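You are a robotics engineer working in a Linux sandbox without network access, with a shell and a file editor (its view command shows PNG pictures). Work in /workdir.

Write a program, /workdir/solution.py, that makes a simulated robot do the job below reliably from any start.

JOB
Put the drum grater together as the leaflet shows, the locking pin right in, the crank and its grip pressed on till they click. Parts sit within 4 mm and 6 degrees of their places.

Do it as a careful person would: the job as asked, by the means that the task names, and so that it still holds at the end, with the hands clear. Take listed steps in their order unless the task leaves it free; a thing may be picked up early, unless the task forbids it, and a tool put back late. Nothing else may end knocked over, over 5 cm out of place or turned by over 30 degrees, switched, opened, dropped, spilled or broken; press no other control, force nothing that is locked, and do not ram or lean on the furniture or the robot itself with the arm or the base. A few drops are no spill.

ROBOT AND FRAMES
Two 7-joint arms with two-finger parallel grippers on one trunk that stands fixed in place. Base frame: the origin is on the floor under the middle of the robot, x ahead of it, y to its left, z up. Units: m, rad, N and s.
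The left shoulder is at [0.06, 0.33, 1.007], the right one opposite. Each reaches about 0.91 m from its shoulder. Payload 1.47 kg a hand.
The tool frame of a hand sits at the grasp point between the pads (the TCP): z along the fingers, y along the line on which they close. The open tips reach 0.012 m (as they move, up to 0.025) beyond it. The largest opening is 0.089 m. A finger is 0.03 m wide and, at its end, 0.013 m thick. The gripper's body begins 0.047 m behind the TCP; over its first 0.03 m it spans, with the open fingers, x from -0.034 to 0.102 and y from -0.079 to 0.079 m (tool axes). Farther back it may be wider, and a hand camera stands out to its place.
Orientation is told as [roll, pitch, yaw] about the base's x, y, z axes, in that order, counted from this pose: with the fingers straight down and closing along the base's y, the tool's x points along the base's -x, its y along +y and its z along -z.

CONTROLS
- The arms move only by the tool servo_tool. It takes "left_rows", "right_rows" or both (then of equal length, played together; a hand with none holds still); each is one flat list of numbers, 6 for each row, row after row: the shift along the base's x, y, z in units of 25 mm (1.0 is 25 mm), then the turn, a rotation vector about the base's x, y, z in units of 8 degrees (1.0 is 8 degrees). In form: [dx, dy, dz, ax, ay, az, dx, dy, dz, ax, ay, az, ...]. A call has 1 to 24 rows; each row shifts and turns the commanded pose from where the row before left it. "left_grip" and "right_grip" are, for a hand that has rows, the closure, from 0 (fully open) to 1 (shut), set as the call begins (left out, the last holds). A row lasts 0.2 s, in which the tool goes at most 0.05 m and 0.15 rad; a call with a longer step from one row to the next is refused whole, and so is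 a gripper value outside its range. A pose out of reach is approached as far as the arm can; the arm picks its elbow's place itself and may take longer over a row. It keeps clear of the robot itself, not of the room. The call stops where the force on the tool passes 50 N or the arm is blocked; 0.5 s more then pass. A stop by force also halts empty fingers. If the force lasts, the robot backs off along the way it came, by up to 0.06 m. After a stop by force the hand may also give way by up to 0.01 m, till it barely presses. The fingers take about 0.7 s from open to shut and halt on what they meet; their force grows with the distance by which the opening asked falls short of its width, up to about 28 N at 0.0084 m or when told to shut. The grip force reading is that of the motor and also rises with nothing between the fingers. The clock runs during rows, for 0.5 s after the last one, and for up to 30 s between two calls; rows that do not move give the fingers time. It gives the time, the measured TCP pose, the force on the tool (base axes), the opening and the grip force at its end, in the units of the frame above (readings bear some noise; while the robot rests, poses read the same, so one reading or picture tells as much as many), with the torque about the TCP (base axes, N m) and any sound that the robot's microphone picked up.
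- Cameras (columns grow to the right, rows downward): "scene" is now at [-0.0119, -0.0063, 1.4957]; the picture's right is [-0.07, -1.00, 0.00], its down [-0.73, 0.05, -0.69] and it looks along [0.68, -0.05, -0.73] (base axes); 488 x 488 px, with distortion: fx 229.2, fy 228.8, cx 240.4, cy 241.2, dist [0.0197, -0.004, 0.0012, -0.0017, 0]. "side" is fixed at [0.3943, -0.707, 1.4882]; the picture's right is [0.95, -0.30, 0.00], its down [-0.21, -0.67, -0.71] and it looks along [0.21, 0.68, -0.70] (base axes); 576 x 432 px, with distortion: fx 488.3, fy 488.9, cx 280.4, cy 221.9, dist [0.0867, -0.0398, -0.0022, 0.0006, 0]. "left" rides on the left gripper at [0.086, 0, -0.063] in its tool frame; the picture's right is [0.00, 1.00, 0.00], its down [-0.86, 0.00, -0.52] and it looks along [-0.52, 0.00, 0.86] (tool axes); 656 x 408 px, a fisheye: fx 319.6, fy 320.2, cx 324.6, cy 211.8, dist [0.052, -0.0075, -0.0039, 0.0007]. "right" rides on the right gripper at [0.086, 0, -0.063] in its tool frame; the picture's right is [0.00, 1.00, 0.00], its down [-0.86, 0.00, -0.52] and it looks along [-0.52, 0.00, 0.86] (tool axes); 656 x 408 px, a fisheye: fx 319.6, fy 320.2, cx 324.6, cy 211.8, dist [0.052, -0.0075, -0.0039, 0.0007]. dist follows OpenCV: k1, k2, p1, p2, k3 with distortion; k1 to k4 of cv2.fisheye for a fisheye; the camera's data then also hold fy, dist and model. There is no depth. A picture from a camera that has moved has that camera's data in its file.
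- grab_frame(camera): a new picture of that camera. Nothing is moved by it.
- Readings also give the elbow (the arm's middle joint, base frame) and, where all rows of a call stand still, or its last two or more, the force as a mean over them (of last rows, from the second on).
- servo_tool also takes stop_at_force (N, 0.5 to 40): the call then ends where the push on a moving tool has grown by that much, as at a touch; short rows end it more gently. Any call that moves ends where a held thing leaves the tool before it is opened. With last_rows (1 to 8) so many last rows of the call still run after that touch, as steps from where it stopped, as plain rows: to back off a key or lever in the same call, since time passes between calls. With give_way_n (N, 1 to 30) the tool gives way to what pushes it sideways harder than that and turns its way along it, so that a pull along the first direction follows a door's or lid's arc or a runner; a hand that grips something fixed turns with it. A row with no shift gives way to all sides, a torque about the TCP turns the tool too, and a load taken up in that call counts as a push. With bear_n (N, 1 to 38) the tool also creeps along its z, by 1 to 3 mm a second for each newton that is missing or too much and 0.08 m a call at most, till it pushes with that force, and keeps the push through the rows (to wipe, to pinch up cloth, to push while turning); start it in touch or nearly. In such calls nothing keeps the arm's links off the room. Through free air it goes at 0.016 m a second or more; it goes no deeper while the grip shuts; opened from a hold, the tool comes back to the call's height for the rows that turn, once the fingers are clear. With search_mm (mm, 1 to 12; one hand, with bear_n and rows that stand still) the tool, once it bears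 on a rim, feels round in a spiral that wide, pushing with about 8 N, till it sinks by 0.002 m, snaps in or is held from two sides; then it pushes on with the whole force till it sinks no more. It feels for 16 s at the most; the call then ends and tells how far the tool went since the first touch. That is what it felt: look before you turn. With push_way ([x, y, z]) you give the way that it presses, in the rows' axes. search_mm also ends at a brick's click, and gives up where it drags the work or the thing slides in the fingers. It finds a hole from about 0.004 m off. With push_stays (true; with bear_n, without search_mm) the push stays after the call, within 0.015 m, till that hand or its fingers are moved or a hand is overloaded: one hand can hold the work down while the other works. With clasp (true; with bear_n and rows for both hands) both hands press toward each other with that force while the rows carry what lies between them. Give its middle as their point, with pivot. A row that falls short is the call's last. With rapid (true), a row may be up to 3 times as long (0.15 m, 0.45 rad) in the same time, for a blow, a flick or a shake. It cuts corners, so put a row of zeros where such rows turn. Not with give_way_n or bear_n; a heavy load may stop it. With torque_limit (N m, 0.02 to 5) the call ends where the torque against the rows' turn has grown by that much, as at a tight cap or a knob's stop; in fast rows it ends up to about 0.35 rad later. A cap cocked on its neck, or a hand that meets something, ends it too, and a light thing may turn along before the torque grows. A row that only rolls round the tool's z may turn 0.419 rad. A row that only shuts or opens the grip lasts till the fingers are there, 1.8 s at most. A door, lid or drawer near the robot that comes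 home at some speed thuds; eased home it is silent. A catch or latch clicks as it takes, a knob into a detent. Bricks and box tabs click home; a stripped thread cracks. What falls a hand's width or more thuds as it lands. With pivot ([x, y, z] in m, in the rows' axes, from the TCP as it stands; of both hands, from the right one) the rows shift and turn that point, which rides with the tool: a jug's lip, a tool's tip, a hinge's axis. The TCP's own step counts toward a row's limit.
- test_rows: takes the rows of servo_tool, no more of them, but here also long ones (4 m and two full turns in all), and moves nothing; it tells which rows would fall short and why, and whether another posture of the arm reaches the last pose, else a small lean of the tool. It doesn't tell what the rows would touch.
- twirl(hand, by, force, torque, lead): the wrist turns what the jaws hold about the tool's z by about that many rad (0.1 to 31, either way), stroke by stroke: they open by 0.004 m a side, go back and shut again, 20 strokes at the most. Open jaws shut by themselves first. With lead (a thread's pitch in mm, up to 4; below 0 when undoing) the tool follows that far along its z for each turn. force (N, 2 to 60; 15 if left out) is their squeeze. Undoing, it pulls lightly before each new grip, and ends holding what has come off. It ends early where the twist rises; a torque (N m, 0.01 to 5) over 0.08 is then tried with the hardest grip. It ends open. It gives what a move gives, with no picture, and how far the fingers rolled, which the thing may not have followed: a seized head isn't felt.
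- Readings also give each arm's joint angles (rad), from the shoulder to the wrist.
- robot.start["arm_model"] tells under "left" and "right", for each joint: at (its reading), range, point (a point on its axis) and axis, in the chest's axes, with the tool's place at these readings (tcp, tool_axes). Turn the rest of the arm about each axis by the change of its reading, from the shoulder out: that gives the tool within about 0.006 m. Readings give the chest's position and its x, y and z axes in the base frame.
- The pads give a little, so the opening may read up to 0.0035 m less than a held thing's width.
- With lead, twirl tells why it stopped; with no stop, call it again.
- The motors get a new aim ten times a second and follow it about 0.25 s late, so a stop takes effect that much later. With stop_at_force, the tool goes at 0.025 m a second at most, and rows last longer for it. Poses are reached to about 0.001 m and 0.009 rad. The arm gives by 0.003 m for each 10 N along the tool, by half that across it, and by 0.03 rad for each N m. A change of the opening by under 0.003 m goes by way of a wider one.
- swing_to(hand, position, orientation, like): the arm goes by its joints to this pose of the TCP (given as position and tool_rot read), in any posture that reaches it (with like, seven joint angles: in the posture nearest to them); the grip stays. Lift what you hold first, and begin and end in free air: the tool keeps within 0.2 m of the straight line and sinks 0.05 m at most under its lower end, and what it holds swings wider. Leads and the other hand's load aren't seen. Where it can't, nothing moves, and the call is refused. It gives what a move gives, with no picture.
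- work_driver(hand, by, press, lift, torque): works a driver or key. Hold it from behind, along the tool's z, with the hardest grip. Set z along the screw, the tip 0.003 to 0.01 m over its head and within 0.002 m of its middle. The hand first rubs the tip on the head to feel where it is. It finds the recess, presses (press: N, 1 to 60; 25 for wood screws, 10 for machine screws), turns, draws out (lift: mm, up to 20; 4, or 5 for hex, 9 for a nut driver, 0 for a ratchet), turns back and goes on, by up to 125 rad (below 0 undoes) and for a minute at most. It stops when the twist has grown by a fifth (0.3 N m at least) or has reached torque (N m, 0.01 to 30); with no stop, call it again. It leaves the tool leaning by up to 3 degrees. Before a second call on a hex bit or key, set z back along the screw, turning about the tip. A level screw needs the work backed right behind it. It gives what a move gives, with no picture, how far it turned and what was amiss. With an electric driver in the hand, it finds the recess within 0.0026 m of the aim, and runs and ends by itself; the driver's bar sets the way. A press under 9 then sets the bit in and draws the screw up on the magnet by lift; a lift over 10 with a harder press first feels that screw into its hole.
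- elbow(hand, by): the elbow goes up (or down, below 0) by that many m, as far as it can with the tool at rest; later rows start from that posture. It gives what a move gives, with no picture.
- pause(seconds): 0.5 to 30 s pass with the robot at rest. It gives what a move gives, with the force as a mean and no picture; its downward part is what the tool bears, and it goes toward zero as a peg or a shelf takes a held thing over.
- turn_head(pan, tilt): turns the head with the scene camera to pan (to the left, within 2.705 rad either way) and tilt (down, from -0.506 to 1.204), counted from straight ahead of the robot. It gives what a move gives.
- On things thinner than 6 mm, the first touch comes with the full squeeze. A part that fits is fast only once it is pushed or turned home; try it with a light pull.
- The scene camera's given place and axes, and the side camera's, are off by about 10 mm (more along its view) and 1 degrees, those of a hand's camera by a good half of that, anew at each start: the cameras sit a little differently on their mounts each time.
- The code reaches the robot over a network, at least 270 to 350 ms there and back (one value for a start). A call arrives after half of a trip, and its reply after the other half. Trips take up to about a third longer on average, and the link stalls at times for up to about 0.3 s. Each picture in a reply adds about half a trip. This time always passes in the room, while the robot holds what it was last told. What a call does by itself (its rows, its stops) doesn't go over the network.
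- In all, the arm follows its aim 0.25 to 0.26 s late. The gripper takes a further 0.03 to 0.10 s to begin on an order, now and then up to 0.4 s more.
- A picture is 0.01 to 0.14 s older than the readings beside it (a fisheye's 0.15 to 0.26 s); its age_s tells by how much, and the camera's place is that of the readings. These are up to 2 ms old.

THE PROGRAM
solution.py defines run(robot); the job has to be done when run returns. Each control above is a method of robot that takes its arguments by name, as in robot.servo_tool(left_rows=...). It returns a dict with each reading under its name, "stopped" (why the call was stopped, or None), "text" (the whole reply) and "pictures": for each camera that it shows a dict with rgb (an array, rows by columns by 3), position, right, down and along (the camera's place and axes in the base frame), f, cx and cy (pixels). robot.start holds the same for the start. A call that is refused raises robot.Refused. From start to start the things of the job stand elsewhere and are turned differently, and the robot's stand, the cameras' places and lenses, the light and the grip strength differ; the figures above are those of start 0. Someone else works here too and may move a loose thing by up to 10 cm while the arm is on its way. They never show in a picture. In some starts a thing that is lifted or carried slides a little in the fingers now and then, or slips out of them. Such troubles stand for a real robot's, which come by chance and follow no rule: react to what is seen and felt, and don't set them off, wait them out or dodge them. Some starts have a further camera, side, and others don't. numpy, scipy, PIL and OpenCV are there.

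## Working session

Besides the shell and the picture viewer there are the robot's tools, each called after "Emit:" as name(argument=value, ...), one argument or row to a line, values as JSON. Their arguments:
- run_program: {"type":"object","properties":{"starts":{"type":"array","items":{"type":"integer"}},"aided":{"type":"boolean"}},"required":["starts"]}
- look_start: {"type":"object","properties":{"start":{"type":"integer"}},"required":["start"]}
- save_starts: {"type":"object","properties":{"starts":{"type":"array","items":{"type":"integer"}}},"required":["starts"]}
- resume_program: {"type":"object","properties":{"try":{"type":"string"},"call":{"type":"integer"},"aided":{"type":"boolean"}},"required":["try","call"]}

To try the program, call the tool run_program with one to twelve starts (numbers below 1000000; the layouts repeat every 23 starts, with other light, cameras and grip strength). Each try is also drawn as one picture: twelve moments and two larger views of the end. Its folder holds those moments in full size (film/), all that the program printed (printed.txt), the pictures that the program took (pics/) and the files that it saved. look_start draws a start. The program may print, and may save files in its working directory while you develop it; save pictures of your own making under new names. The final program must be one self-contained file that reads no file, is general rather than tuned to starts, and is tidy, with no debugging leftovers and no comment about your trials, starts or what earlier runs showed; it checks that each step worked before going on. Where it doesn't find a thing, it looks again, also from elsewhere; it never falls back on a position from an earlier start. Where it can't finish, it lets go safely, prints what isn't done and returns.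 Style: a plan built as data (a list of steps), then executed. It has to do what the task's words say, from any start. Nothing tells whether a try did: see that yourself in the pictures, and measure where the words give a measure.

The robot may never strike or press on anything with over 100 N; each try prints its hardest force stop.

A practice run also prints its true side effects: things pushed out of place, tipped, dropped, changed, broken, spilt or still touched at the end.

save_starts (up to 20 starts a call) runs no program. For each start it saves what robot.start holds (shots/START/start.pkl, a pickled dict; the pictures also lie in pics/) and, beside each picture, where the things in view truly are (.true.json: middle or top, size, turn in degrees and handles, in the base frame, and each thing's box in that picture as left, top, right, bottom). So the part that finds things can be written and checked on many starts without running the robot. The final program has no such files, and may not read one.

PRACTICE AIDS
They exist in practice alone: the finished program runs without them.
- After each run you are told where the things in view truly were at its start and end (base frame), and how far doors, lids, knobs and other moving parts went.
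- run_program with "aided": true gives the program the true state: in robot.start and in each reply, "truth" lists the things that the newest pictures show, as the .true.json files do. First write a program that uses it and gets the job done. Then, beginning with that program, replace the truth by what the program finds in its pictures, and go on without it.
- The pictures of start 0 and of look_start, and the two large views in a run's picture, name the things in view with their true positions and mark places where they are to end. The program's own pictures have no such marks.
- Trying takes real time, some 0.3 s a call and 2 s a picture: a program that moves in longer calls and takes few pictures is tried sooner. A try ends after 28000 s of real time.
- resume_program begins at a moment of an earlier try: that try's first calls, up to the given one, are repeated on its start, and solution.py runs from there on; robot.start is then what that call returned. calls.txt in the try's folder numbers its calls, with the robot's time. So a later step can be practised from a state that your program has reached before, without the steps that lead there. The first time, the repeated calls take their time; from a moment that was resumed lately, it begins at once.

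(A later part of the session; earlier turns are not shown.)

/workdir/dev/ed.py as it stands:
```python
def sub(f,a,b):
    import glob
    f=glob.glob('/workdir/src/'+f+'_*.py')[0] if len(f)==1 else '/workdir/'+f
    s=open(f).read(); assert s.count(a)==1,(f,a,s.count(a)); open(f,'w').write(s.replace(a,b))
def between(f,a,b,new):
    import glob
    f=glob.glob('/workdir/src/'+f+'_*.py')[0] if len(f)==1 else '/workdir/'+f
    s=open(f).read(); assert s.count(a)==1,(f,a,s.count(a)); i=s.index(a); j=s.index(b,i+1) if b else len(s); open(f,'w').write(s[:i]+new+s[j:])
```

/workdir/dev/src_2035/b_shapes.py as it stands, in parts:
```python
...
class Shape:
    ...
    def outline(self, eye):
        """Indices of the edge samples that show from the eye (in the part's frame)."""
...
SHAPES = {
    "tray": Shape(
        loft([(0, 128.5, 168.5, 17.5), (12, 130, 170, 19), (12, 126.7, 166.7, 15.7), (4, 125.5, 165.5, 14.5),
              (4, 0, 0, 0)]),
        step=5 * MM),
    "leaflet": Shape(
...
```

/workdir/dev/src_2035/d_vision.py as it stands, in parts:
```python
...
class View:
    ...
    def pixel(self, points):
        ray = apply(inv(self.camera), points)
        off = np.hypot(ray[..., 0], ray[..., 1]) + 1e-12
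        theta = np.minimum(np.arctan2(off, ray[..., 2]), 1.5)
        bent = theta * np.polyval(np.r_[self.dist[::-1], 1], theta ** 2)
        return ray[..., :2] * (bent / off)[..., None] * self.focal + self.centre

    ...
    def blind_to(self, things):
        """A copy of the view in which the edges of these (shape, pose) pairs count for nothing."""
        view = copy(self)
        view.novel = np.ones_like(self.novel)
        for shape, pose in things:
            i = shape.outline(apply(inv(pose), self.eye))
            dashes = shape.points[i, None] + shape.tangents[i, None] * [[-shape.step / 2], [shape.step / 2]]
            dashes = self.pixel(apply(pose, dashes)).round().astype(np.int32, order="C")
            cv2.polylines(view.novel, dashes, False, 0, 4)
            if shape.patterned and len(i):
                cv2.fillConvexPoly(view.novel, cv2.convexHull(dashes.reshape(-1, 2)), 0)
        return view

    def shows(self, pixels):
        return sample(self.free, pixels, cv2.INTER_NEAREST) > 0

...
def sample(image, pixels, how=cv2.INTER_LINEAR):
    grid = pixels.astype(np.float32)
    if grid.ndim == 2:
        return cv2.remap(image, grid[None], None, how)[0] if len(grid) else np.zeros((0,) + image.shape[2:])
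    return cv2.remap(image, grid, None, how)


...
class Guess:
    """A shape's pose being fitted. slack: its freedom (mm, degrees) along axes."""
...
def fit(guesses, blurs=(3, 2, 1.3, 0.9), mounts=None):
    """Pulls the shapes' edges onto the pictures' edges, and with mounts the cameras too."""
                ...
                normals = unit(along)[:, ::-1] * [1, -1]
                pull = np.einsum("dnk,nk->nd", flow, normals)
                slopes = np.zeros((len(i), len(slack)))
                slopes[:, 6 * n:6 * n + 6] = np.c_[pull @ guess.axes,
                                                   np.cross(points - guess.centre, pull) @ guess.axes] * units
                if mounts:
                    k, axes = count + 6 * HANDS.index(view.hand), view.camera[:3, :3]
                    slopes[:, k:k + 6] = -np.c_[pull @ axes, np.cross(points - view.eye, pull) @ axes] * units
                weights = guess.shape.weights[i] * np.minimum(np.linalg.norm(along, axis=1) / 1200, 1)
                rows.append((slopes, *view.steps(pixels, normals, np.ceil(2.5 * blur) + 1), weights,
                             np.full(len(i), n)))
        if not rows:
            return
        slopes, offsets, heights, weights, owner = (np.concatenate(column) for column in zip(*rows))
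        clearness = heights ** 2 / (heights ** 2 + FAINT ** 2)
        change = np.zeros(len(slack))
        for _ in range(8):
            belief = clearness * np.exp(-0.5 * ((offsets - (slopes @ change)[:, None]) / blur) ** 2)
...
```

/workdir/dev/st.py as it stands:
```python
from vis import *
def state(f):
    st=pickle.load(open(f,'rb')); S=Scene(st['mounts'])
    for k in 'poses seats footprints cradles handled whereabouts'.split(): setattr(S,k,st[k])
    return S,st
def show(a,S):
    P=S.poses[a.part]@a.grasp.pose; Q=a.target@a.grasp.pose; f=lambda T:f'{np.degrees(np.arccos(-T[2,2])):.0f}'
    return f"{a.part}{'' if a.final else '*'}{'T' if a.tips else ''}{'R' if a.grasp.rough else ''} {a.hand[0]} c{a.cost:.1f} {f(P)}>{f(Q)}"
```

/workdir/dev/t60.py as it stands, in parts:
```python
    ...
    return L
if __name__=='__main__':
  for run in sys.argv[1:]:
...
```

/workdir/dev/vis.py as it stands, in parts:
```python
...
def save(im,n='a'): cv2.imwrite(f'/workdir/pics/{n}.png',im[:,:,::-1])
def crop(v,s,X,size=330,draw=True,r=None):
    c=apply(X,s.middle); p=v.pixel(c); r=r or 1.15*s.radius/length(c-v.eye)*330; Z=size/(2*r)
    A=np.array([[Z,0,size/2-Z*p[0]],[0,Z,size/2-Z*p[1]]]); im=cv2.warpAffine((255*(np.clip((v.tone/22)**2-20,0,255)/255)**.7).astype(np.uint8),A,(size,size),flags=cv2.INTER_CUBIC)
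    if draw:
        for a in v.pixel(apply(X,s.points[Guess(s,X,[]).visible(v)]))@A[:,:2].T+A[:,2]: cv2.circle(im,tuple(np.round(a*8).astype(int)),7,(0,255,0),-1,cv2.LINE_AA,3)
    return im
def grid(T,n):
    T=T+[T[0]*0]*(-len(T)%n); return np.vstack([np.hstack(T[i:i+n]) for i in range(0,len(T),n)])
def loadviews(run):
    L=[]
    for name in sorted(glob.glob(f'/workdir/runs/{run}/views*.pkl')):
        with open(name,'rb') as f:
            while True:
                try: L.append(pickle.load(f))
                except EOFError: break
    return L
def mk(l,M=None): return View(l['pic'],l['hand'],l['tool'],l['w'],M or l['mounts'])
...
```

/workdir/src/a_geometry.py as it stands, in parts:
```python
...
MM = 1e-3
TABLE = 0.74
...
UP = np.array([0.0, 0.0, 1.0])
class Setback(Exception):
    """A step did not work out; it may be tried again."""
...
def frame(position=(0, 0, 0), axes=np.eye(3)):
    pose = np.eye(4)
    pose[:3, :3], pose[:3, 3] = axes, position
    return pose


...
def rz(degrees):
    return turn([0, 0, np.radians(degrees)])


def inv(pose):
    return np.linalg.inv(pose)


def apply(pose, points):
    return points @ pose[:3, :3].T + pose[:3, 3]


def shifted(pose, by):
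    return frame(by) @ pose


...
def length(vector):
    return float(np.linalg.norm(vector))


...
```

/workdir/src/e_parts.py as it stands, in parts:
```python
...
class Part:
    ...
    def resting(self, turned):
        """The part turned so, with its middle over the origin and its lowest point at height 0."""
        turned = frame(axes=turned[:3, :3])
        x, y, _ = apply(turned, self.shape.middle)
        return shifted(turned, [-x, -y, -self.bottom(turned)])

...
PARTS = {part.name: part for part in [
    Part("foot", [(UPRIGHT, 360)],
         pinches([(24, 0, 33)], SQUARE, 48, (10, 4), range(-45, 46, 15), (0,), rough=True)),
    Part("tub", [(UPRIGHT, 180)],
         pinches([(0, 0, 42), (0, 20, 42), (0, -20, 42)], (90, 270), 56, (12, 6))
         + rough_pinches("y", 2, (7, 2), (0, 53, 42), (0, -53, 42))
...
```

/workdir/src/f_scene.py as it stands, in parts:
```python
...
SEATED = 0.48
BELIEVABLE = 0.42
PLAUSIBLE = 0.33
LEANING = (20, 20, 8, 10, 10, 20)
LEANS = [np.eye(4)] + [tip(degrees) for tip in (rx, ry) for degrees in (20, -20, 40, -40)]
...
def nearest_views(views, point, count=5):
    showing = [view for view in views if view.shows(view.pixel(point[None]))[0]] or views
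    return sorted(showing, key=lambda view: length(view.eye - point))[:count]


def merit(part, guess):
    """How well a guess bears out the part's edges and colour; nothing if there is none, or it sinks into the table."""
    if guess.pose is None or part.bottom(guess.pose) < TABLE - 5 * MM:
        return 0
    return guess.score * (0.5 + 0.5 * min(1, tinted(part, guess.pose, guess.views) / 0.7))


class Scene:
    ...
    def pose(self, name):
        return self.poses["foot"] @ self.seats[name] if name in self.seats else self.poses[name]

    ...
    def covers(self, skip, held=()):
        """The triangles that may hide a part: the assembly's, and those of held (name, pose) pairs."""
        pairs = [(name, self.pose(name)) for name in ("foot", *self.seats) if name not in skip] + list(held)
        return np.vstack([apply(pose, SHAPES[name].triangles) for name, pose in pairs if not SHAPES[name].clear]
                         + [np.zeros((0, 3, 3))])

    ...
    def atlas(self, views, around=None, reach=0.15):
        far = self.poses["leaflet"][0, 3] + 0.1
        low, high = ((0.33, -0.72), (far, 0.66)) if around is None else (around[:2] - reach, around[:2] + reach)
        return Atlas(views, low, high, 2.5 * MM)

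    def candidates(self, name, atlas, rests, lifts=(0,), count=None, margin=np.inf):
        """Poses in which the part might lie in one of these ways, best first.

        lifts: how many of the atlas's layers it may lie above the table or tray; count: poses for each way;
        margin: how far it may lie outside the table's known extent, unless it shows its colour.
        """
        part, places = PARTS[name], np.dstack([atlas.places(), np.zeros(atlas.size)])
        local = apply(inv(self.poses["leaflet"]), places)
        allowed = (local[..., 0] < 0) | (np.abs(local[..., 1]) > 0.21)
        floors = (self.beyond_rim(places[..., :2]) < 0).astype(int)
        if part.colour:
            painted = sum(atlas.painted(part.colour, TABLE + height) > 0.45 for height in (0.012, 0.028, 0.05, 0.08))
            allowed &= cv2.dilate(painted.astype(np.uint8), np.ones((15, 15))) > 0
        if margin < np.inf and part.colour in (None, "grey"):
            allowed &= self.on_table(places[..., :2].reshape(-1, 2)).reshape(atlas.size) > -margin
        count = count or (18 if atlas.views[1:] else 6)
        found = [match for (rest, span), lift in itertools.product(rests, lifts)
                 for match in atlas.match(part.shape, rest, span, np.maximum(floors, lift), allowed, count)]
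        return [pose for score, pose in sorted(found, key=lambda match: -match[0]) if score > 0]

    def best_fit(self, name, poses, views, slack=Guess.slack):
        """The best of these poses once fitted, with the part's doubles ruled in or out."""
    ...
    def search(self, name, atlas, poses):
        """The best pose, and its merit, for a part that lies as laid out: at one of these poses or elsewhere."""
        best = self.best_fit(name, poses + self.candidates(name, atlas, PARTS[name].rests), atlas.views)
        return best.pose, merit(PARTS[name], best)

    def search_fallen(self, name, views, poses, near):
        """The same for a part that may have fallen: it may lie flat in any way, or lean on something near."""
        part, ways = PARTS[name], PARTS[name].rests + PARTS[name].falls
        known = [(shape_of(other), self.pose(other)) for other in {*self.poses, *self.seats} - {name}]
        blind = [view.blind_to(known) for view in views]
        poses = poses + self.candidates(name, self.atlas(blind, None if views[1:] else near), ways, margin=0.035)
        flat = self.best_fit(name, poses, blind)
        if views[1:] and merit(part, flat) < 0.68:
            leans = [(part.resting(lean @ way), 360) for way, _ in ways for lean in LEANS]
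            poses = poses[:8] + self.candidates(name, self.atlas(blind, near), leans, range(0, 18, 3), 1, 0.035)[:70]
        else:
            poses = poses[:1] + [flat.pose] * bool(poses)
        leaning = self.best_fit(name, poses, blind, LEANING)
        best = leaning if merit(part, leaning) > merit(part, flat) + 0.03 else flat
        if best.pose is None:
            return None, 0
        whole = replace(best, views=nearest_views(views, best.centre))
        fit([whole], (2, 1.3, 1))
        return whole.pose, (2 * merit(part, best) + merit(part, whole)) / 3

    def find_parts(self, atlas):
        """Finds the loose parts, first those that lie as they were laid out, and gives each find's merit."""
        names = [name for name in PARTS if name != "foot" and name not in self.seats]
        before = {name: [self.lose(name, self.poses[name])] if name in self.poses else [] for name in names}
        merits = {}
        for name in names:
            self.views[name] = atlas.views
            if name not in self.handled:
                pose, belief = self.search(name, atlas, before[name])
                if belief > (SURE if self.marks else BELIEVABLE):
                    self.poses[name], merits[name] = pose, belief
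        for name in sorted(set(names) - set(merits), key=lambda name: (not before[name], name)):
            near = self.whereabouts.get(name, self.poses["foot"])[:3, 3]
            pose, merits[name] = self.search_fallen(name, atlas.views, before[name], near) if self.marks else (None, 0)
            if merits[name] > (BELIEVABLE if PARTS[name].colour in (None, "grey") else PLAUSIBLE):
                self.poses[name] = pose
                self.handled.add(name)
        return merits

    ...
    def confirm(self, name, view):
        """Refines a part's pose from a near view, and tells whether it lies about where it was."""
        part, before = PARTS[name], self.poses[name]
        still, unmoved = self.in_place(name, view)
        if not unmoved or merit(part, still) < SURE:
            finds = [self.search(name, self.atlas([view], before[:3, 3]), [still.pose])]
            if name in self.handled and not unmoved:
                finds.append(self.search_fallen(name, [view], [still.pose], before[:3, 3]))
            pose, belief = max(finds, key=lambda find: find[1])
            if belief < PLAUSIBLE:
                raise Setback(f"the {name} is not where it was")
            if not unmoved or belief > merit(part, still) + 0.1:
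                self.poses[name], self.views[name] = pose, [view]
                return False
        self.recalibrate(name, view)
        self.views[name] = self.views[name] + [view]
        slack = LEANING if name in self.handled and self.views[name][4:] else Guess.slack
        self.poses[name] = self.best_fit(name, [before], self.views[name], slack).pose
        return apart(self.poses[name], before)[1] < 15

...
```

```bash
cd /workdir; dev/L 037_start103 | grep -A400 "FORCED" | grep -v "^[0-9]* [0-9]*s \. " | grep -v "sight_part\|inspect\|let_go\|survey\|review" | head -24; echo; sed -e 's/  */ /g' runs/037_start104/log.txt | grep -A600 "FORCED" | grep -v "^ *[0-9]* [0-9]*s \. " | grep -v "view#\|sight_part\|inspect\|let_go\|survey\|review\|release\|carry\|line_up\|reach_down\|fit_held\|in_place" | cut -c1-150 | head -90; grep -n "view#" runs/037_start103/log.txt | tail -1;  grep -n "view#" runs/037_start104/log.txt | tail -1
```

```text
124 250s FORCED DROP pin at [449.2 86.8 827. ]
126 253s SETBACK the part slipped in the left hand
164 298s find_parts -> 
 pin 0.39 err[ 1.2 2.5 -0.2] yaw6.1 up[-0. -0. 10.] tilt90 
164 298s insert pin
164 298s SETBACK no grasp takes the pin to its place
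165 330s unwind left -76.36 0.09
177 348s unwind left -12.43 0.09
189 365s unwind left -3.55 0.09
201 382s unwind left 4.53 0.09
212 396s find_parts -> 
 pin 0.25 NOT FOUND
212 396s side_views pin left right
232 459s insert pin
232 459s SETBACK the pin was not found
268 501s find_parts -> 
 pin 0.41 err[ 1.1 3. -0.2] yaw6.4 up[-0. -0. 10.] tilt90 
268 501s insert pin
268 501s SETBACK no grasp takes the pin to its place
269 534s unwind left -76.36 0.09
281 551s unwind left -12.43 0.09
287 561s unwind right -12.43 0.09
297 575s unwind left -3.55 0.09
309 592s unwind left 4.53 0.09

 65 129s FORCED DROP column at [555.2 18.9 820.7]
 67 132s SETBACK the part slipped in the left hand
104 169s find_parts -> 
 column 0.48 err[ 1.2 -2.3 -2. ] yaw-22.6 up[-10. 0. 0.] tilt90 (truth of 104) [78s]
104 169s insert column
104 169s SETBACK the drum is in the way of the column and can't be moved
135 234s find_parts -> 
 column 0.47 err[-158.7 -567.9 -6. ] yaw-24.6 up[-10. 0. 0.] tilt90 (truth of 135)
 pin 0.64 err[0.5 0.8 1.7] yaw1.1 up[ 0.3 0.1 10. ] tilt90 (truth of 135) [88s]
135 234s insert column
135 234s next_move column -> <column* r c13.1 32/53/341>61/61/357 to[ 670. -325. 744.] -30 ROUGH> [1s]
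135 234s approach <column* r c13.1 32/53/341>61/61/357 to[ 670. -325. 744.] -30 ROUGH>
140 274s confirm column -> True err[-161.3 -566.1 -1.2] yaw-34.6 up[-9.8 -2. -0.4] tilt90 (truth of 140) [1s]
140 274s take <column* r c13.1 32/61/382>61/61/357 to[ 670. -325. 744.] -30 ROUGH>
145 285s confirm column -> False err[-158.9 -612.5 -6. ] yaw-24.2 up[-0. 10. -0.] tilt90 (truth of 145) [3s]
145 285s next_move column -> <column* r c7.9 0/-108/311>0/-119/543 to[ 718.8 -391.7 759.1] -150> [2s]
145 285s approach <column* r c7.9 0/-108/311>0/-119/543 to[ 718.8 -391.7 759.1] -150>
151 303s confirm column -> False err[-122.9 -532.1 -2. ] yaw-22.1 up[-10. -0. 0.] tilt90 (truth of 151) [3s]
151 303s next_move column -> <column* r c9.3 30/-81/335>60/2/370 to[ 670. -325. 744.] 0 ROUGH> [1s]
151 303s approach <column* r c9.3 30/-81/335>60/2/370 to[ 670. -325. 744.] 0 ROUGH>
155 312s confirm column -> False err[-112.6 -440.9 -2. ] yaw-5.2 up[-10. 0. -0.] tilt90 (truth of 155) [2s]
155 312s next_move column -> <column* r c9.0 30/76/352>60/76/382 to[ 670. -325. 744.] -30 ROUGH> [1s]
155 312s approach <column* r c9.0 30/76/352>60/76/382 to[ 670. -325. 744.] -30 ROUGH>
160 326s SETBACK the column is not where it was
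198 371s find_parts -> 
 column 0.47 err[ 1.7 -2.1 -2. ] yaw-16.1 up[-10. 0. 0.] tilt90 (truth of 198)
 pin 0.70 err[0.4 0.9 1.7] yaw1.3 up[ 0.3 -0. 10. ] tilt90 (truth of 198) [62s]
198 371s insert column
198 371s next_move column -> <drum* l c3.2 0/105/493>0/135/565 to[745. 275. 767.4] -46> [0s]
198 371s approach <drum* l c3.2 0/105/493>0/135/565 to[745. 275. 767.4] -46>
206 414s confirm drum -> True err[ 0.6 0.5 -0.6] yaw-4.8 up[-0. -0. 10.] tilt90 (truth of 206) [5s]
206 414s take <drum* l c3.2 0/105/494>0/135/565 to[745. 275. 767.4] -46>
211 429s set_down <drum* l c3.2 0/105/494>0/135/565 to[745. 275. 767.4] -46>
218 440s SETBACK the column is in the way of the pin and can't be moved
248 482s find_parts -> 
 column 0.56 err[-159.2 -587.9 -6. ] yaw-24.0 up[-10. -0. -0.] tilt90 (truth of 248)
 drum 0.67 err[-0.2 -0.1 0.4] yaw25.2 up[ 0. 0. 10.] tilt90 (truth of 248)
 pin 0.64 err[0.6 0.7 1.7] yaw0.7 up[ 0.3 0. 10. ] tilt90 (truth of 248) [117s]
248 482s insert column
248 482s next_move column -> <column* r c7.9 0/-104/304>0/-119/543 to[ 719. -391.5 759. ] 30> [2s]
248 482s approach <column* r c7.9 0/-104/304>0/-119/543 to[ 719. -391.5 759. ] 30>
254 523s confirm column -> False err[-123.2 -533.4 -2. ] yaw-22.7 up[-10. 0. -0.] tilt90 (truth of 254) [2s]
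254 523s next_move column -> <column* r c8.8 45/-119/411>45/-125/397 to[ 670. -325. 744.] -30 ROUGH> [1s]
254 523s approach <column* r c8.8 45/-119/411>45/-125/397 to[ 670. -325. 744.] -30 ROUGH>
259 532s confirm column -> False err[-120.4 -533.9 -2. ] yaw-5.6 up[-10. -0. 0.] tilt90 (truth of 259) [1s]
259 532s next_move column -> <column* r c9.3 30/-81/337>60/2/370 to[ 670. -325. 744.] 0 ROUGH> [1s]
259 532s approach <column* r c9.3 30/-81/337>60/2/370 to[ 670. -325. 744.] 0 ROUGH>
264 543s confirm column -> False err[-111.7 -534. -2. ] yaw33.1 up[-10. 0. -0.] tilt90 (truth of 264) [2s]
264 543s next_move column -> <grip* r c4.5 15/-113/421>15/-71/480 to[ 645. -375. 755.7] -121 ROUGH> [2s]
264 543s approach <grip* r c4.5 15/-113/421>15/-71/480 to[ 645. -375. 755.7] -121 ROUGH>
268 552s confirm grip -> True err[ 0.8 -0.2 -0.3] yaw-1.0 up[ 0. -0. 10.] tilt90 (truth of 268) [4s]
268 552s take <grip* r c4.5 15/-114/421>15/-71/480 to[ 645. -375. 755.7] -121 ROUGH>
273 565s set_down <grip* r c4.5 15/-114/421>15/-71/480 to[ 645. -375. 755.7] -121 ROUGH>
281 578s next_move column -> <pusher* r c1.3 0/-78/472>0/-80/507 to[ 620. -475. 744.] 6> [1s]
281 578s approach <pusher* r c1.3 0/-78/472>0/-80/507 to[ 620. -475. 744.] 6>
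286 585s confirm pusher -> True err[0.9 0.4 0. ] yaw0.1 up[-0. -0. 10.] tilt0 (truth of 286) [4s]
286 585s take <pusher* r c1.3 0/-79/473>0/-80/507 to[ 620. -475. 744.] 6>
291 597s set_down <pusher* r c1.3 0/-79/473>0/-80/507 to[ 620. -475. 744.] 6>
299 609s next_move column -> <column* r c13.4 32/61/468>61/63/352 to[495. 75. 740.] 30 ROUGH> [1s]
299 609s approach <column* r c13.4 32/61/468>61/63/352 to[495. 75. 740.] 30 ROUGH>
305 620s confirm column -> False err[-159.2 -611.8 -6. ] yaw42.3 up[-10. 0. 0.] tilt90 (truth of 305) [2s]
305 620s next_move column -> <column* r c7.1 0/35/294>0/-16/563 to[ 767.8 -445.6 759. ] -144> [5s]
305 620s approach <column* r c7.1 0/35/294>0/-16/563 to[ 767.8 -445.6 759. ] -144>
310 634s confirm column -> False err[-143.7 -608.6 27. ] yaw-23.1 up[-0. 0. 10.] tilt90 (truth of 310) [3s]
310 634s next_move column -> <column r c1.0 0/68/342>0/121/479 to[ 566.3 -124. 756. ] 81> [0s]
310 634s approach <column r c1.0 0/68/342>0/121/479 to[ 566.3 -124. 756. ] 81>
314 642s confirm column -> False err[-135.3 -538.1 -6. ] yaw-24.3 up[-0. 10. 0.] tilt90 (truth of 314) [3s]
314 642s next_move column -> <column* r c9.1 30/-81/321>60/-93/340 to[ 545. -500. 744.] 120 ROUGH> [1s]
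314 642s approach <column* r c9.1 30/-81/321>60/-93/340 to[ 545. -500. 744.] 120 ROUGH>
319 657s confirm column -> False err[-130.6 -539.4 -6. ] yaw-21.1 up[-10. -0. -0.] tilt90 (truth of 319) [3s]
319 657s next_move column -> <column r c6.5 30/61/394>60/-91/396 to[ 566.3 -124. 756. ] 81> [0s]
319 657s approach <column r c6.5 30/61/394>60/-91/396 to[ 566.3 -124. 756. ] 81>
324 671s confirm column -> False err[-130. -538.7 -6. ] yaw5.5 up[-10. 0. 0.] tilt90 (truth of 324) [3s]
324 671s next_move column -> <column* r c9.0 30/-81/326>60/-93/340 to[ 545. -500. 744.] 30 ROUGH> [1s]
324 671s approach <column* r c9.0 30/-81/326>60/-93/340 to[ 545. -500. 744.] 30 ROUGH>
330 686s confirm column -> True err[-129.5 -537.9 -6. ] yaw-7.0 up[-10. 0. 0.] tilt90 (truth of 330) [1s]
330 686s take <column* r c9.0 30/-81/327>60/-93/340 to[ 545. -500. 744.] 30 ROUGH>
337 698s confirm column -> False err[-129.4 -539.4 -6. ] yaw-9.5 up[-10. -0. -0.] tilt90 (truth of 337) [2s]
337 698s next_move column -> <column r c6.5 30/61/393>60/-91/396 to[ 566.3 -124. 756. ] 81> [1s]
337 698s approach <column r c6.5 30/61/393>60/-91/396 to[ 566.3 -124. 756. ] 81>
342 711s confirm column -> False err[-130.4 -534.6 -6. ] yaw-14.4 up[-10. 0. 0.] tilt90 (truth of 342) [3s]
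342 711s SETBACK the parts keep being in the way
380 758s find_parts -> 
 column 0.47 err[145.1 162.4 -2. ] yaw24.7 up[-10. -0. -0.] tilt90 (truth of 380)
 drum 0.59 err[-0.3 -0.3 0.4] yaw25.1 up[ 0. 0. 10.] tilt90 (truth of 380)
 grip 0.73 err[ 1. 1.1 -0.3] yaw-0.5 up[ 0. 0. 10.] tilt90 (truth of 380)
 pin 0.70 err[0.5 0.7 1.7] yaw1.2 up[ 0.3 -0. 10. ] tilt90 (truth of 380)
 pusher 0.75 err[ 1.3 0.5 -1.2] yaw0.9 up[ 0. -0.1 10. ] tilt0 (truth of 380) [148s]
380 758s insert column
380 758s SETBACK the drum is in the way of the column and can't be moved
423:410   778s     view#77 right
436:380   758s     view#87 right
```

```bash
cd /workdir/dev; cat > t68.py <<'E'
from vis import *
def crops(run,tag,point,lo,hi,r=0.075,n=8):
    L=loadviews(run); T=[]
    for i,l in enumerate(L[lo:hi]):
        v=mk(l); c=np.array(point)
        if v.shows(v.pixel(c[None]))[0] and len(T)<n:
            im=crop(v,SHAPES['pin'],frame(c),300,False,r=r/length(c-v.eye)*330); cv2.putText(im,str(lo+i),(5,15),0,.5,(255,255,0),1); T.append(im)
    return T
if __name__=='__main__':
    save(grid(crops('037_start103','',[.476,.086,.748],20,50)+crops('037_start104','',[.587,.131,.76],14,40,.09),4))
E
python t68.py
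```

```text
(no output)
```

View /workdir/pics/a.png

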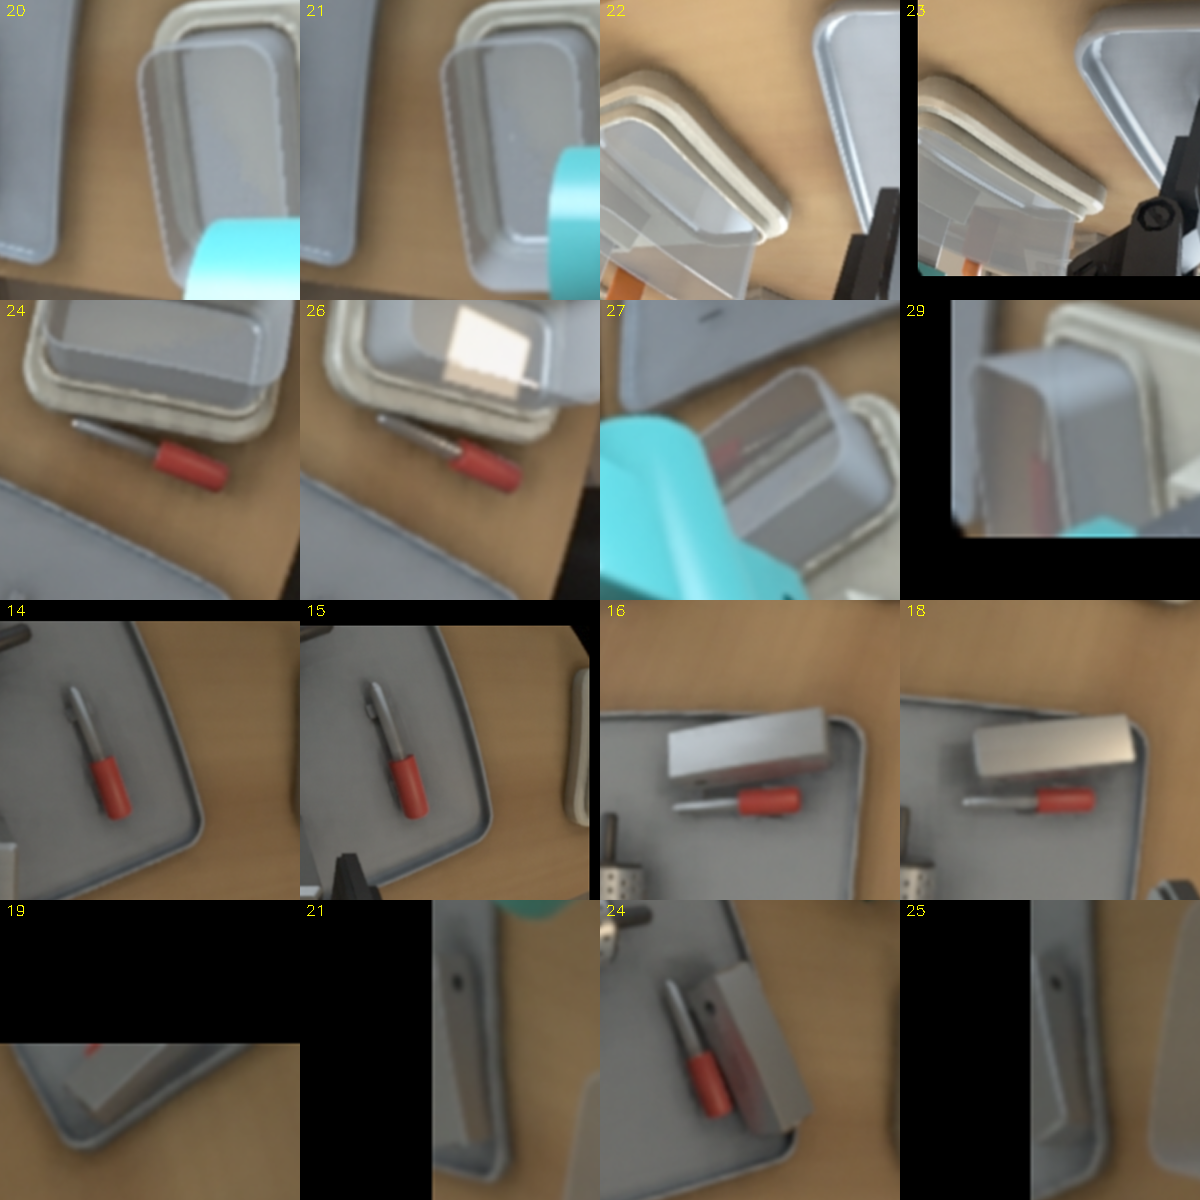

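```bash
cd /workdir/dev; cat drp.py; cat t44.py | head -40; cat > t69.py <<'E'
from st import *
L=loadviews('037_start104'); S,st=state('/workdir/runs/037_start104/state_104_icolumn.pkl')
for lo in (16,24):
    V=[mk(l,st['mounts']) for l in L[lo:lo+8]]; P=S.poses['column']; part=PARTS['column']; c=apply(P,part.shape.middle)
    NV=nearest_views(V,c); print([V.index(v)+lo for v in NV])
    for roll in (-40,-25,-10,0,10,25,40):
        g=Guess(part.shape,shifted(P@rz(roll),UP*.003),NV,LEANING); fit([g],(6,4,3)); fit([g],(4,2.5,1.5,1)); print(roll,round(g.score,2),round(g.seen),g.centre*1e3,np.round(g.pose[2,:3],2).tolist())
        if roll==-25 or roll==25: globals().setdefault('T',[]).extend([crop(v,part.shape,g.pose,300) for v in NV[:4]]+[np.zeros((300,300,3),np.uint8)]*(4-len(NV[:4])))
save(grid(T,4))
E
python t69.py
```

```text
from vis import *
def records():
    for d in sorted(glob.glob('/workdir/runs/*/drops.pkl')):
        run=d.split('/')[-2]; L=loadviews(run)
        for r in pickle.load(open(d,'rb')):
            r['run']=run; r['L']=L; r['t']=[t for k,t in r['truth'].items() if k.split()[-1]==r['part']][0]; r['c']=np.array(r['t']['centre'])
            yield r
def setup(r):
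    S=Scene(r['mounts']); S.poses,S.seats,S.footprints,S.cradles=dict(r['poses']),dict(r['seats']),r['footprints'],r['cradles']; S.marks={'x':None}; S.handled={r['part']}
    V=[mk(l,r['mounts']) for l in r['L'][r['first']:r['first']+8]]; B=[mk(l,r['mounts']) for l in r['L'][2:10]]
    return S,V,B
from drp import *
import os
k=int(sys.argv[1]); only=list(map(int,sys.argv[2:])); R=list(records())
for i,r in enumerate(R):
    if (i not in only if only else i%2!=k) or r['c'][2]<0.7: continue
    S,V,B=setup(r); n=r['part']; c=r['c']; t0=time.time(); part=PARTS[n]
    for q in R:
        if q['run']==r['run'] and q['first']<r['first'] and q['part'] in S.poses:
            f=f"/workdir/dev/falls/{r['run']}_{q['part']}.pkl"
            if os.path.exists(f): S.poses[q['part']]=pickle.load(open(f,'rb'))
            else: del S.poses[q['part']]
    S.footprints=S.footprints+[apply(S.poses['leaflet'],np.array([[0,-.21,0],[0,.21,0]]))[:,:2]]
    P,m=S.search_fallen(n,V,[],r['held'][:3,3]); d=length(apply(P,part.shape.middle)-c)
    if d<0.004: pickle.dump(P,open(f"/workdir/dev/falls/{r['run']}_{n}.pkl",'wb'))
    print(i,r['run'][-2:],n,r['t']['tilt'],f"{m:.2f} d{d*1e3:.0f} up{P[2,:3]}",'%.0fs'%(time.time()-t0),'' if d<0.004 else f'WRONG {P[:3,3]*1e3}',flush=True)
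[16, 18, 19, 21]
-40 0.67 623 [588.6 128.9 757.6] [-1.0, -0.0, -0.0]
-25 0.67 624 [588.5 129.  757.8] [-1.0, 0.01, -0.0]
-10 0.75 611 [587.4 131.1 759.7] [-0.99, 0.16, -0.01]
0 0.75 560 [587.4 131.1 760. ] [-0.99, 0.16, -0.01]
10 0.75 561 [587.4 131.1 760.1] [-0.99, 0.16, -0.0]
25 0.75 560 [587.3 131.1 760. ] [-0.99, 0.16, -0.0]
40 0.58 635 [592.  125.7 755.6] [-0.3, 0.95, 0.07]
[26, 28, 24, 29, 25]
-40 0.75 818 [587.3 130.9 760.6] [-0.99, 0.14, 0.01]
-25 0.75 818 [587.3 131.  760.7] [-0.99, 0.14, 0.01]
-10 0.75 819 [587.3 130.9 760.7] [-0.99, 0.14, 0.01]
0 0.75 822 [587.3 131.  760.7] [-0.99, 0.14, 0.01]
10 0.75 822 [587.3 131.  760.7] [-0.99, 0.14, 0.01]
25 0.75 822 [587.3 131.  760.7] [-0.99, 0.14, 0.01]
40 0.37 813 [589.7 131.9 768.1] [-0.48, 0.86, 0.18]
```

View /workdir/pics/a.png

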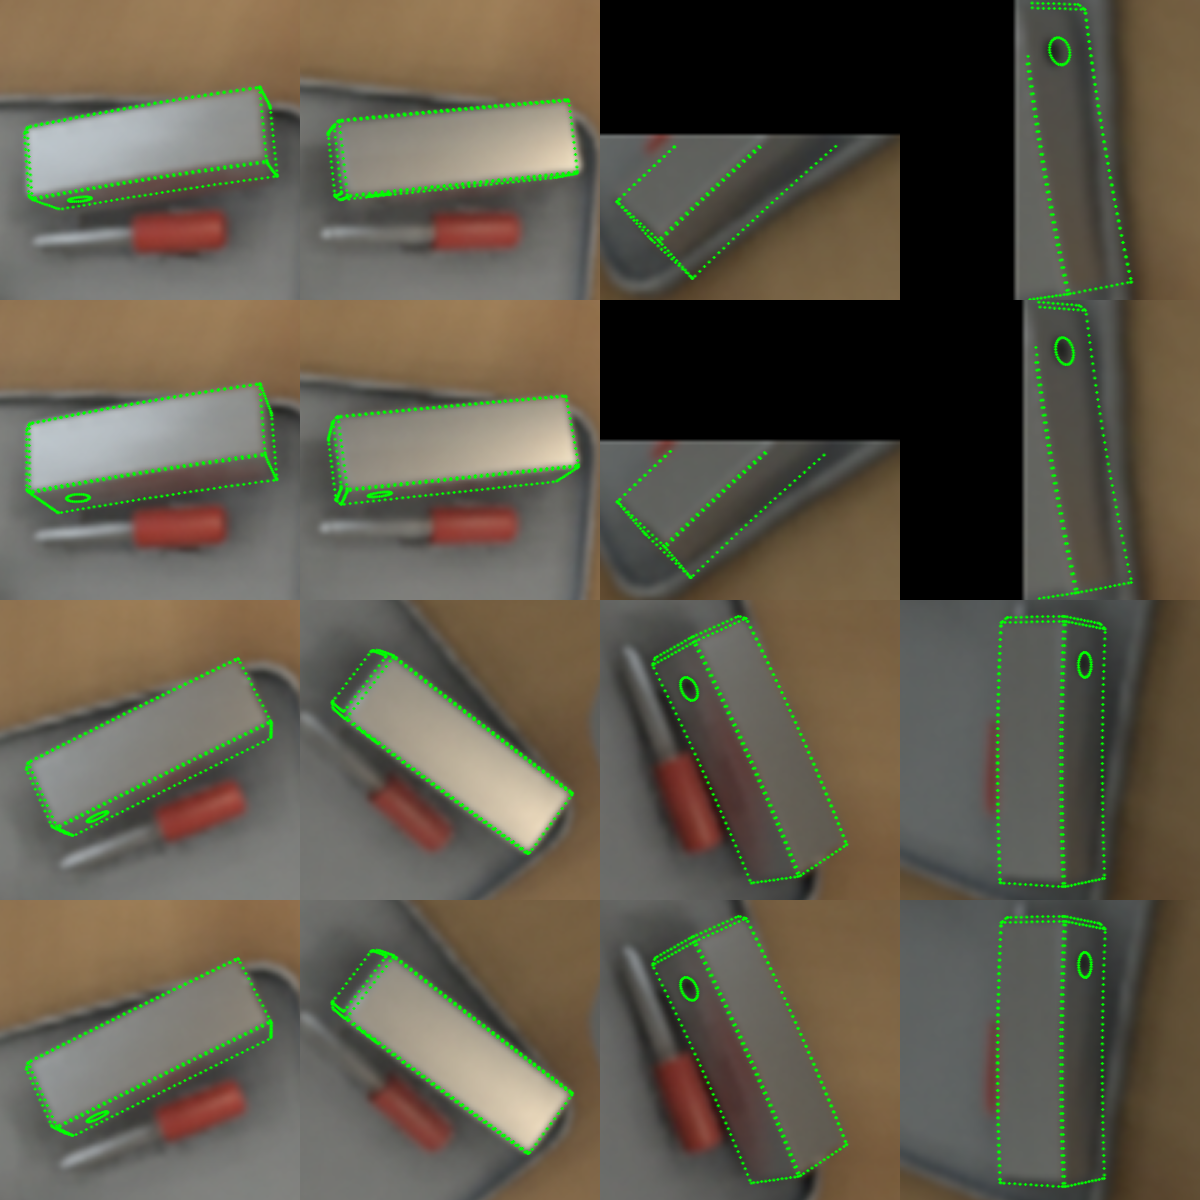

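```bash
cd /workdir; cat runs/03[2-7]_*/log.txt | grep in_place | python -c "
import sys,re,collections,numpy as np
D=collections.defaultdict(list)
for l in sys.stdin:
    m=re.search(r'in_place (\w+).*-> (\w+) score([\d.]+) seen(\d+) err\[([^\]]*)\]',l)
    if m:
        e=np.linalg.norm(np.array(m[5].split(),float)); D[m[1],e<4].append(float(m[3]))
for k in sorted(D): print(k,len(D[k]),np.round(np.percentile(D[k],[0,5,25,50,100]),2))
"; ls dev/falls | wc -l; cat runs/03[2-7]_*/log.txt | grep "confirm.*False" | sed -e 's/  */ /g' | cut -c1-110 | grep -v "column.*err\[-1"
```

```text
('column', np.False_) 17 [0.13 0.14 0.19 0.27 0.38]
('column', np.True_) 58 [0.55 0.59 0.66 0.7  0.84]
('crank', np.False_) 2 [0.25 0.25 0.27 0.3  0.34]
('crank', np.True_) 76 [0.4  0.55 0.69 0.78 0.87]
('drum', np.True_) 50 [0.43 0.47 0.53 0.57 0.73]
('foot', np.False_) 3 [0.07 0.07 0.08 0.08 0.08]
('foot', np.True_) 47 [0.51 0.54 0.59 0.64 0.76]
('grip', np.True_) 53 [0.52 0.6  0.66 0.7  0.77]
('hopper', np.False_) 2 [0.09 0.09 0.1  0.1  0.11]
('hopper', np.True_) 51 [0.56 0.57 0.6  0.65 0.79]
('housing', np.True_) 72 [0.45 0.5  0.58 0.62 0.76]
('pin', np.False_) 5 [0.33 0.33 0.34 0.4  0.45]
('pin', np.True_) 62 [0.48 0.58 0.66 0.7  0.77]
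('pusher', np.False_) 2 [0.38 0.38 0.38 0.38 0.39]
('pusher', np.True_) 62 [0.5  0.59 0.66 0.7  0.81]
('tub', np.False_) 2 [0.04 0.04 0.06 0.08 0.12]
('tub', np.True_) 64 [0.35 0.43 0.51 0.58 0.73]
39
410 836s confirm crank -> False err[1. 0.4 1.1] yaw-25.5 up[9.9 0.7 1.4] tilt11 (truth of 410) [1s]
513 1074s confirm grip -> False err[ 0.5 -0.4 -0.3] yaw1.2 up[-0. -0. 10.] tilt90 (truth of 513) [0s]
220 415s confirm pin -> False err[ 1. -0.2 0.8] yaw-0.8 up[2.3 0. 9.7] tilt103 (truth of 220) [1s]
 37 83s confirm tub -> False err[ 1.4 -0.4 -0. ] yaw-0.2 up[-0. 0. 10.] tilt0 (truth of 37) [1s]
390 819s confirm grip -> False err[ 0.2 1.5 -0.3] yaw-1.3 up[-0. -0. 10.] tilt90 (truth of 390) [1s]
135 273s confirm housing -> False err[-0.5 0.3 -1.3] yaw-0.4 up[-0.4 0. 10. ] tilt0 (truth of 135) [4s]
304 629s confirm hopper -> False err[ 0.6 -0.3 -0. ] yaw0.2 up[-0. 0. 10.] tilt0 (truth of 304) [1s]
153 299s confirm pin -> False err[ 0.6 -0.5 -0.2] yaw-0.7 up[-0. -0. 10.] tilt90 (truth of 153) [2s]
180 344s confirm pin -> False err[ 0. -0.3 -0.2] yaw-0.5 up[ 0. -0. 10.] tilt90 (truth of 180) [1s]
 74 180s confirm tub -> False err[-1.5 0.6 -0. ] yaw0.7 up[-0. 0. 10.] tilt0 (truth of 74) [2s]
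146 321s confirm housing -> False err[ 1.2 -1.6 -1.9] yaw-0.8 up[-0.3 0.1 10. ] tilt0 (truth of 146) [4s]
 41 89s confirm foot -> False err[-1.4 0.1 -0.7] yaw0.4 up[ 0. -0. 10.] tilt0 (truth of 41) [1s]
221 463s confirm crank -> False err[-0.2 -0.3 -0.3] yaw-0.1 up[-0. 10. -0.] tilt90 (truth of 221) [1s]
320 639s confirm crank -> False err[-1.6 -0.7 2.1] yaw-17.0 up[9.7 0.5 2.5] tilt11 (truth of 320) [1s]
179 383s confirm crank -> False err[ 0.1 1.8 -0.3] yaw-0.3 up[-0. 10. 0.] tilt90 (truth of 179) [1s]
 31 66s confirm foot -> False err[ 3.1 -1.3 -0.8] yaw-0.1 up[ 0. 0. 10.] tilt0 (truth of 31) [1s]
340 682s confirm grip -> False err[ 0.3 1.7 -2.2] yaw-0.5 up[-0.3 0. 10. ] tilt90 (truth of 340) [0s]
351 704s confirm grip -> False err[0.4 1.4 1. ] yaw-0.4 up[ 0. -0. 10.] tilt90 (truth of 351) [0s]
```

```bash
cd /workdir/dev; cp -r ../src src_2300; python - <<'E'
from ed import *
between('d','''        """A copy of the view in which the edges''','''            i = shape.outline(apply(inv(pose), self.eye))''','''        """A copy of the view in which these (shape, pose) pairs' edges, and what they hide, count for nothing."""
        view = copy(self)
        view.novel, view.free = np.ones_like(self.novel), self.free.copy()
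        for shape, pose in things:
''')
sub('d','''                cv2.fillConvexPoly(view.novel, cv2.convexHull(dashes.reshape(-1, 2)), 0)
''','''                cv2.fillConvexPoly(view.novel, cv2.convexHull(dashes.reshape(-1, 2)), 0)
            for points in (apply(pose, rings.reshape(-1, 3)) for rings in shape.lofts):
                if points[:, 2].min() > TABLE + 0.075:
                    cv2.fillConvexPoly(view.free, cv2.convexHull(self.pixel(points).astype(np.int32)), 0)
''')
sub('d','''                weights = guess.shape.weights[i] * np.minimum(np.linalg.norm(along, axis=1) / 1200, 1)
''','''                weights = (guess.shape.weights[i] * np.minimum(np.linalg.norm(along, axis=1) / 1200, 1)
                           * (0.3 + 0.7 * sample(view.novel, pixels, cv2.INTER_NEAREST)))
''')
between('f','''        flat = self.best_fit(name, poses, blind)
''','''    def find_parts(''','''
        def rated(best):
            if best.pose is None:
                return None, 0
            whole = replace(best, views=nearest_views(views, best.centre), covers=self.covers(()))
            fit([whole], (2, 1.3, 1))
            far = np.clip(length((whole.centre - near)[:2]) / 0.2 - 1, 0, 1)
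            return whole.pose, (merit(part, best) + merit(part, whole)) / 2 - 0.08 * far

        flat = rated(self.best_fit(name, poses, blind))
        if views[1:] and flat[1] < 0.68:
            leans = [(part.resting(lean @ way), 360) for way, _ in ways for lean in LEANS]
            poses = poses[:8] + self.candidates(name, self.atlas(blind, near), leans, range(0, 18, 3), 1, 0.035)[:70]
        else:
            poses = poses[:1]
        leaning = rated(self.best_fit(name, poses + [flat[0]] * (flat[1] > SEATED), blind, LEANING))
        return leaning if leaning[1] > flat[1] + 0.03 else flat

''')
sub('f','TABLE + height) > 0.45 for','TABLE + height) > 0.3 for')
sub('f','''            if belief < PLAUSIBLE:
                raise Setback(f"the {name} is not where it was")''','''            if belief < (PLAUSIBLE if unmoved else BELIEVABLE):
                raise Setback(f"the {name} is not where it was")''')
E
sed -n '/def search_fallen/,/def find_parts/p' ../src/f_scene.py
sed -i 's/    if d<0.004: pickle.dump.*//; s/d=length(apply(P,part.shape.middle)-c)/P=np.eye(4) if P is None else P; d=length(apply(P,part.shape.middle)-c)/' t44.py
cat > t70.py <<'E'
from st import *
# review surveys of real runs: run, state, first view, drop point, true middle
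C=[('037_start104','state_104_icolumn.pkl',16,(555,19),(587,131,761)),('037_start104','state_104_icolumn.pkl',24,(555,19),(587,131,761)),
   ('037_start103','state_164_ipin.pkl',24,(449,87),(476,86,748)),('037_start103','state_164_ipin.pkl',32,(449,87),(476,86,748))]
for run,f,lo,near,c in C[int(sys.argv[1])::2]:
    L=loadviews(run); S,st=state(f'/workdir/runs/{run}/{f}'); n=st['step']; S.poses.pop(n,None); t0=time.time()
    V=[mk(l,st['mounts']) for l in L[lo:lo+8+2*(lo in (24,32) and (run,lo)!=('037_start103',24))]]; print([l['tag'] for l in L[lo-1:lo+11]].count('survey '),end=' ')
    P,m=S.search_fallen(n,V,[],np.r_[near,800]*MM); print(run,lo,round(m,2),apply(P,SHAPES[n].middle)*1e3-c,np.round(P[2,:3],2).tolist(),f'{time.time()-t0:.0f}s',flush=True)
E
export OMP_NUM_THREADS=1 OPENBLAS_NUM_THREADS=1; (python t70.py 0 > /tmp/a.txt & python t70.py 1 > /tmp/b.txt; wait); cat /tmp/a.txt /tmp/b.txt
```

```text
    def search_fallen(self, name, views, poses, near):
        """The same for a part that may have fallen: it may lie flat in any way, or lean on something near."""
        part, ways = PARTS[name], PARTS[name].rests + PARTS[name].falls
        known = [(shape_of(other), self.pose(other)) for other in {*self.poses, *self.seats} - {name}]
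        blind = [view.blind_to(known) for view in views]
        poses = poses + self.candidates(name, self.atlas(blind, None if views[1:] else near), ways, margin=0.035)

        def rated(best):
            if best.pose is None:
                return None, 0
            whole = replace(best, views=nearest_views(views, best.centre), covers=self.covers(()))
            fit([whole], (2, 1.3, 1))
            far = np.clip(length((whole.centre - near)[:2]) / 0.2 - 1, 0, 1)
            return whole.pose, (merit(part, best) + merit(part, whole)) / 2 - 0.08 * far

        flat = rated(self.best_fit(name, poses, blind))
        if views[1:] and flat[1] < 0.68:
            leans = [(part.resting(lean @ way), 360) for way, _ in ways for lean in LEANS]
            poses = poses[:8] + self.candidates(name, self.atlas(blind, near), leans, range(0, 18, 3), 1, 0.035)[:70]
        else:
            poses = poses[:1]
        leaning = rated(self.best_fit(name, poses + [flat[0]] * (flat[1] > SEATED), blind, LEANING))
        return leaning if leaning[1] > flat[1] + 0.03 else flat

    def find_parts(self, atlas):
11 11 Traceback (most recent call last):
  File "/workdir/dev/t70.py", line 8, in <module>
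    P,m=S.search_fallen(n,V,[],np.r_[near,800]*MM); print(run,lo,round(m,2),apply(P,SHAPES[n].middle)*1e3-c,np.round(P[2,:3],2).tolist(),f'{time.time()-t0:.0f}s',flush=True)
        ~~~~~~~~~~~~~~~^^^^^^^^^^^^^^^^^^^^^^^^^^^
  File "/workdir/src/f_scene.py", line 204, in search_fallen
    leaning = rated(self.best_fit(name, poses + [flat[0]] * (flat[1] > SEATED), blind, LEANING))
                                                ~~~~~~~~~~^~~~~~~~~~~~~~~~~~~~
TypeError: can't multiply sequence by non-int of type 'numpy.bool'
Traceback (most recent call last):
  File "/workdir/dev/t70.py", line 8, in <module>
    P,m=S.search_fallen(n,V,[],np.r_[near,800]*MM); print(run,lo,round(m,2),apply(P,SHAPES[n].middle)*1e3-c,np.round(P[2,:3],2).tolist(),f'{time.time()-t0:.0f}s',flush=True)
        ~~~~~~~~~~~~~~~^^^^^^^^^^^^^^^^^^^^^^^^^^^
  File "/workdir/src/f_scene.py", line 204, in search_fallen
    leaning = rated(self.best_fit(name, poses + [flat[0]] * (flat[1] > SEATED), blind, LEANING))
                                                ~~~~~~~~~~^~~~~~~~~~~~~~~~~~~~
TypeError: can't multiply sequence by non-int of type 'numpy.bool'
```

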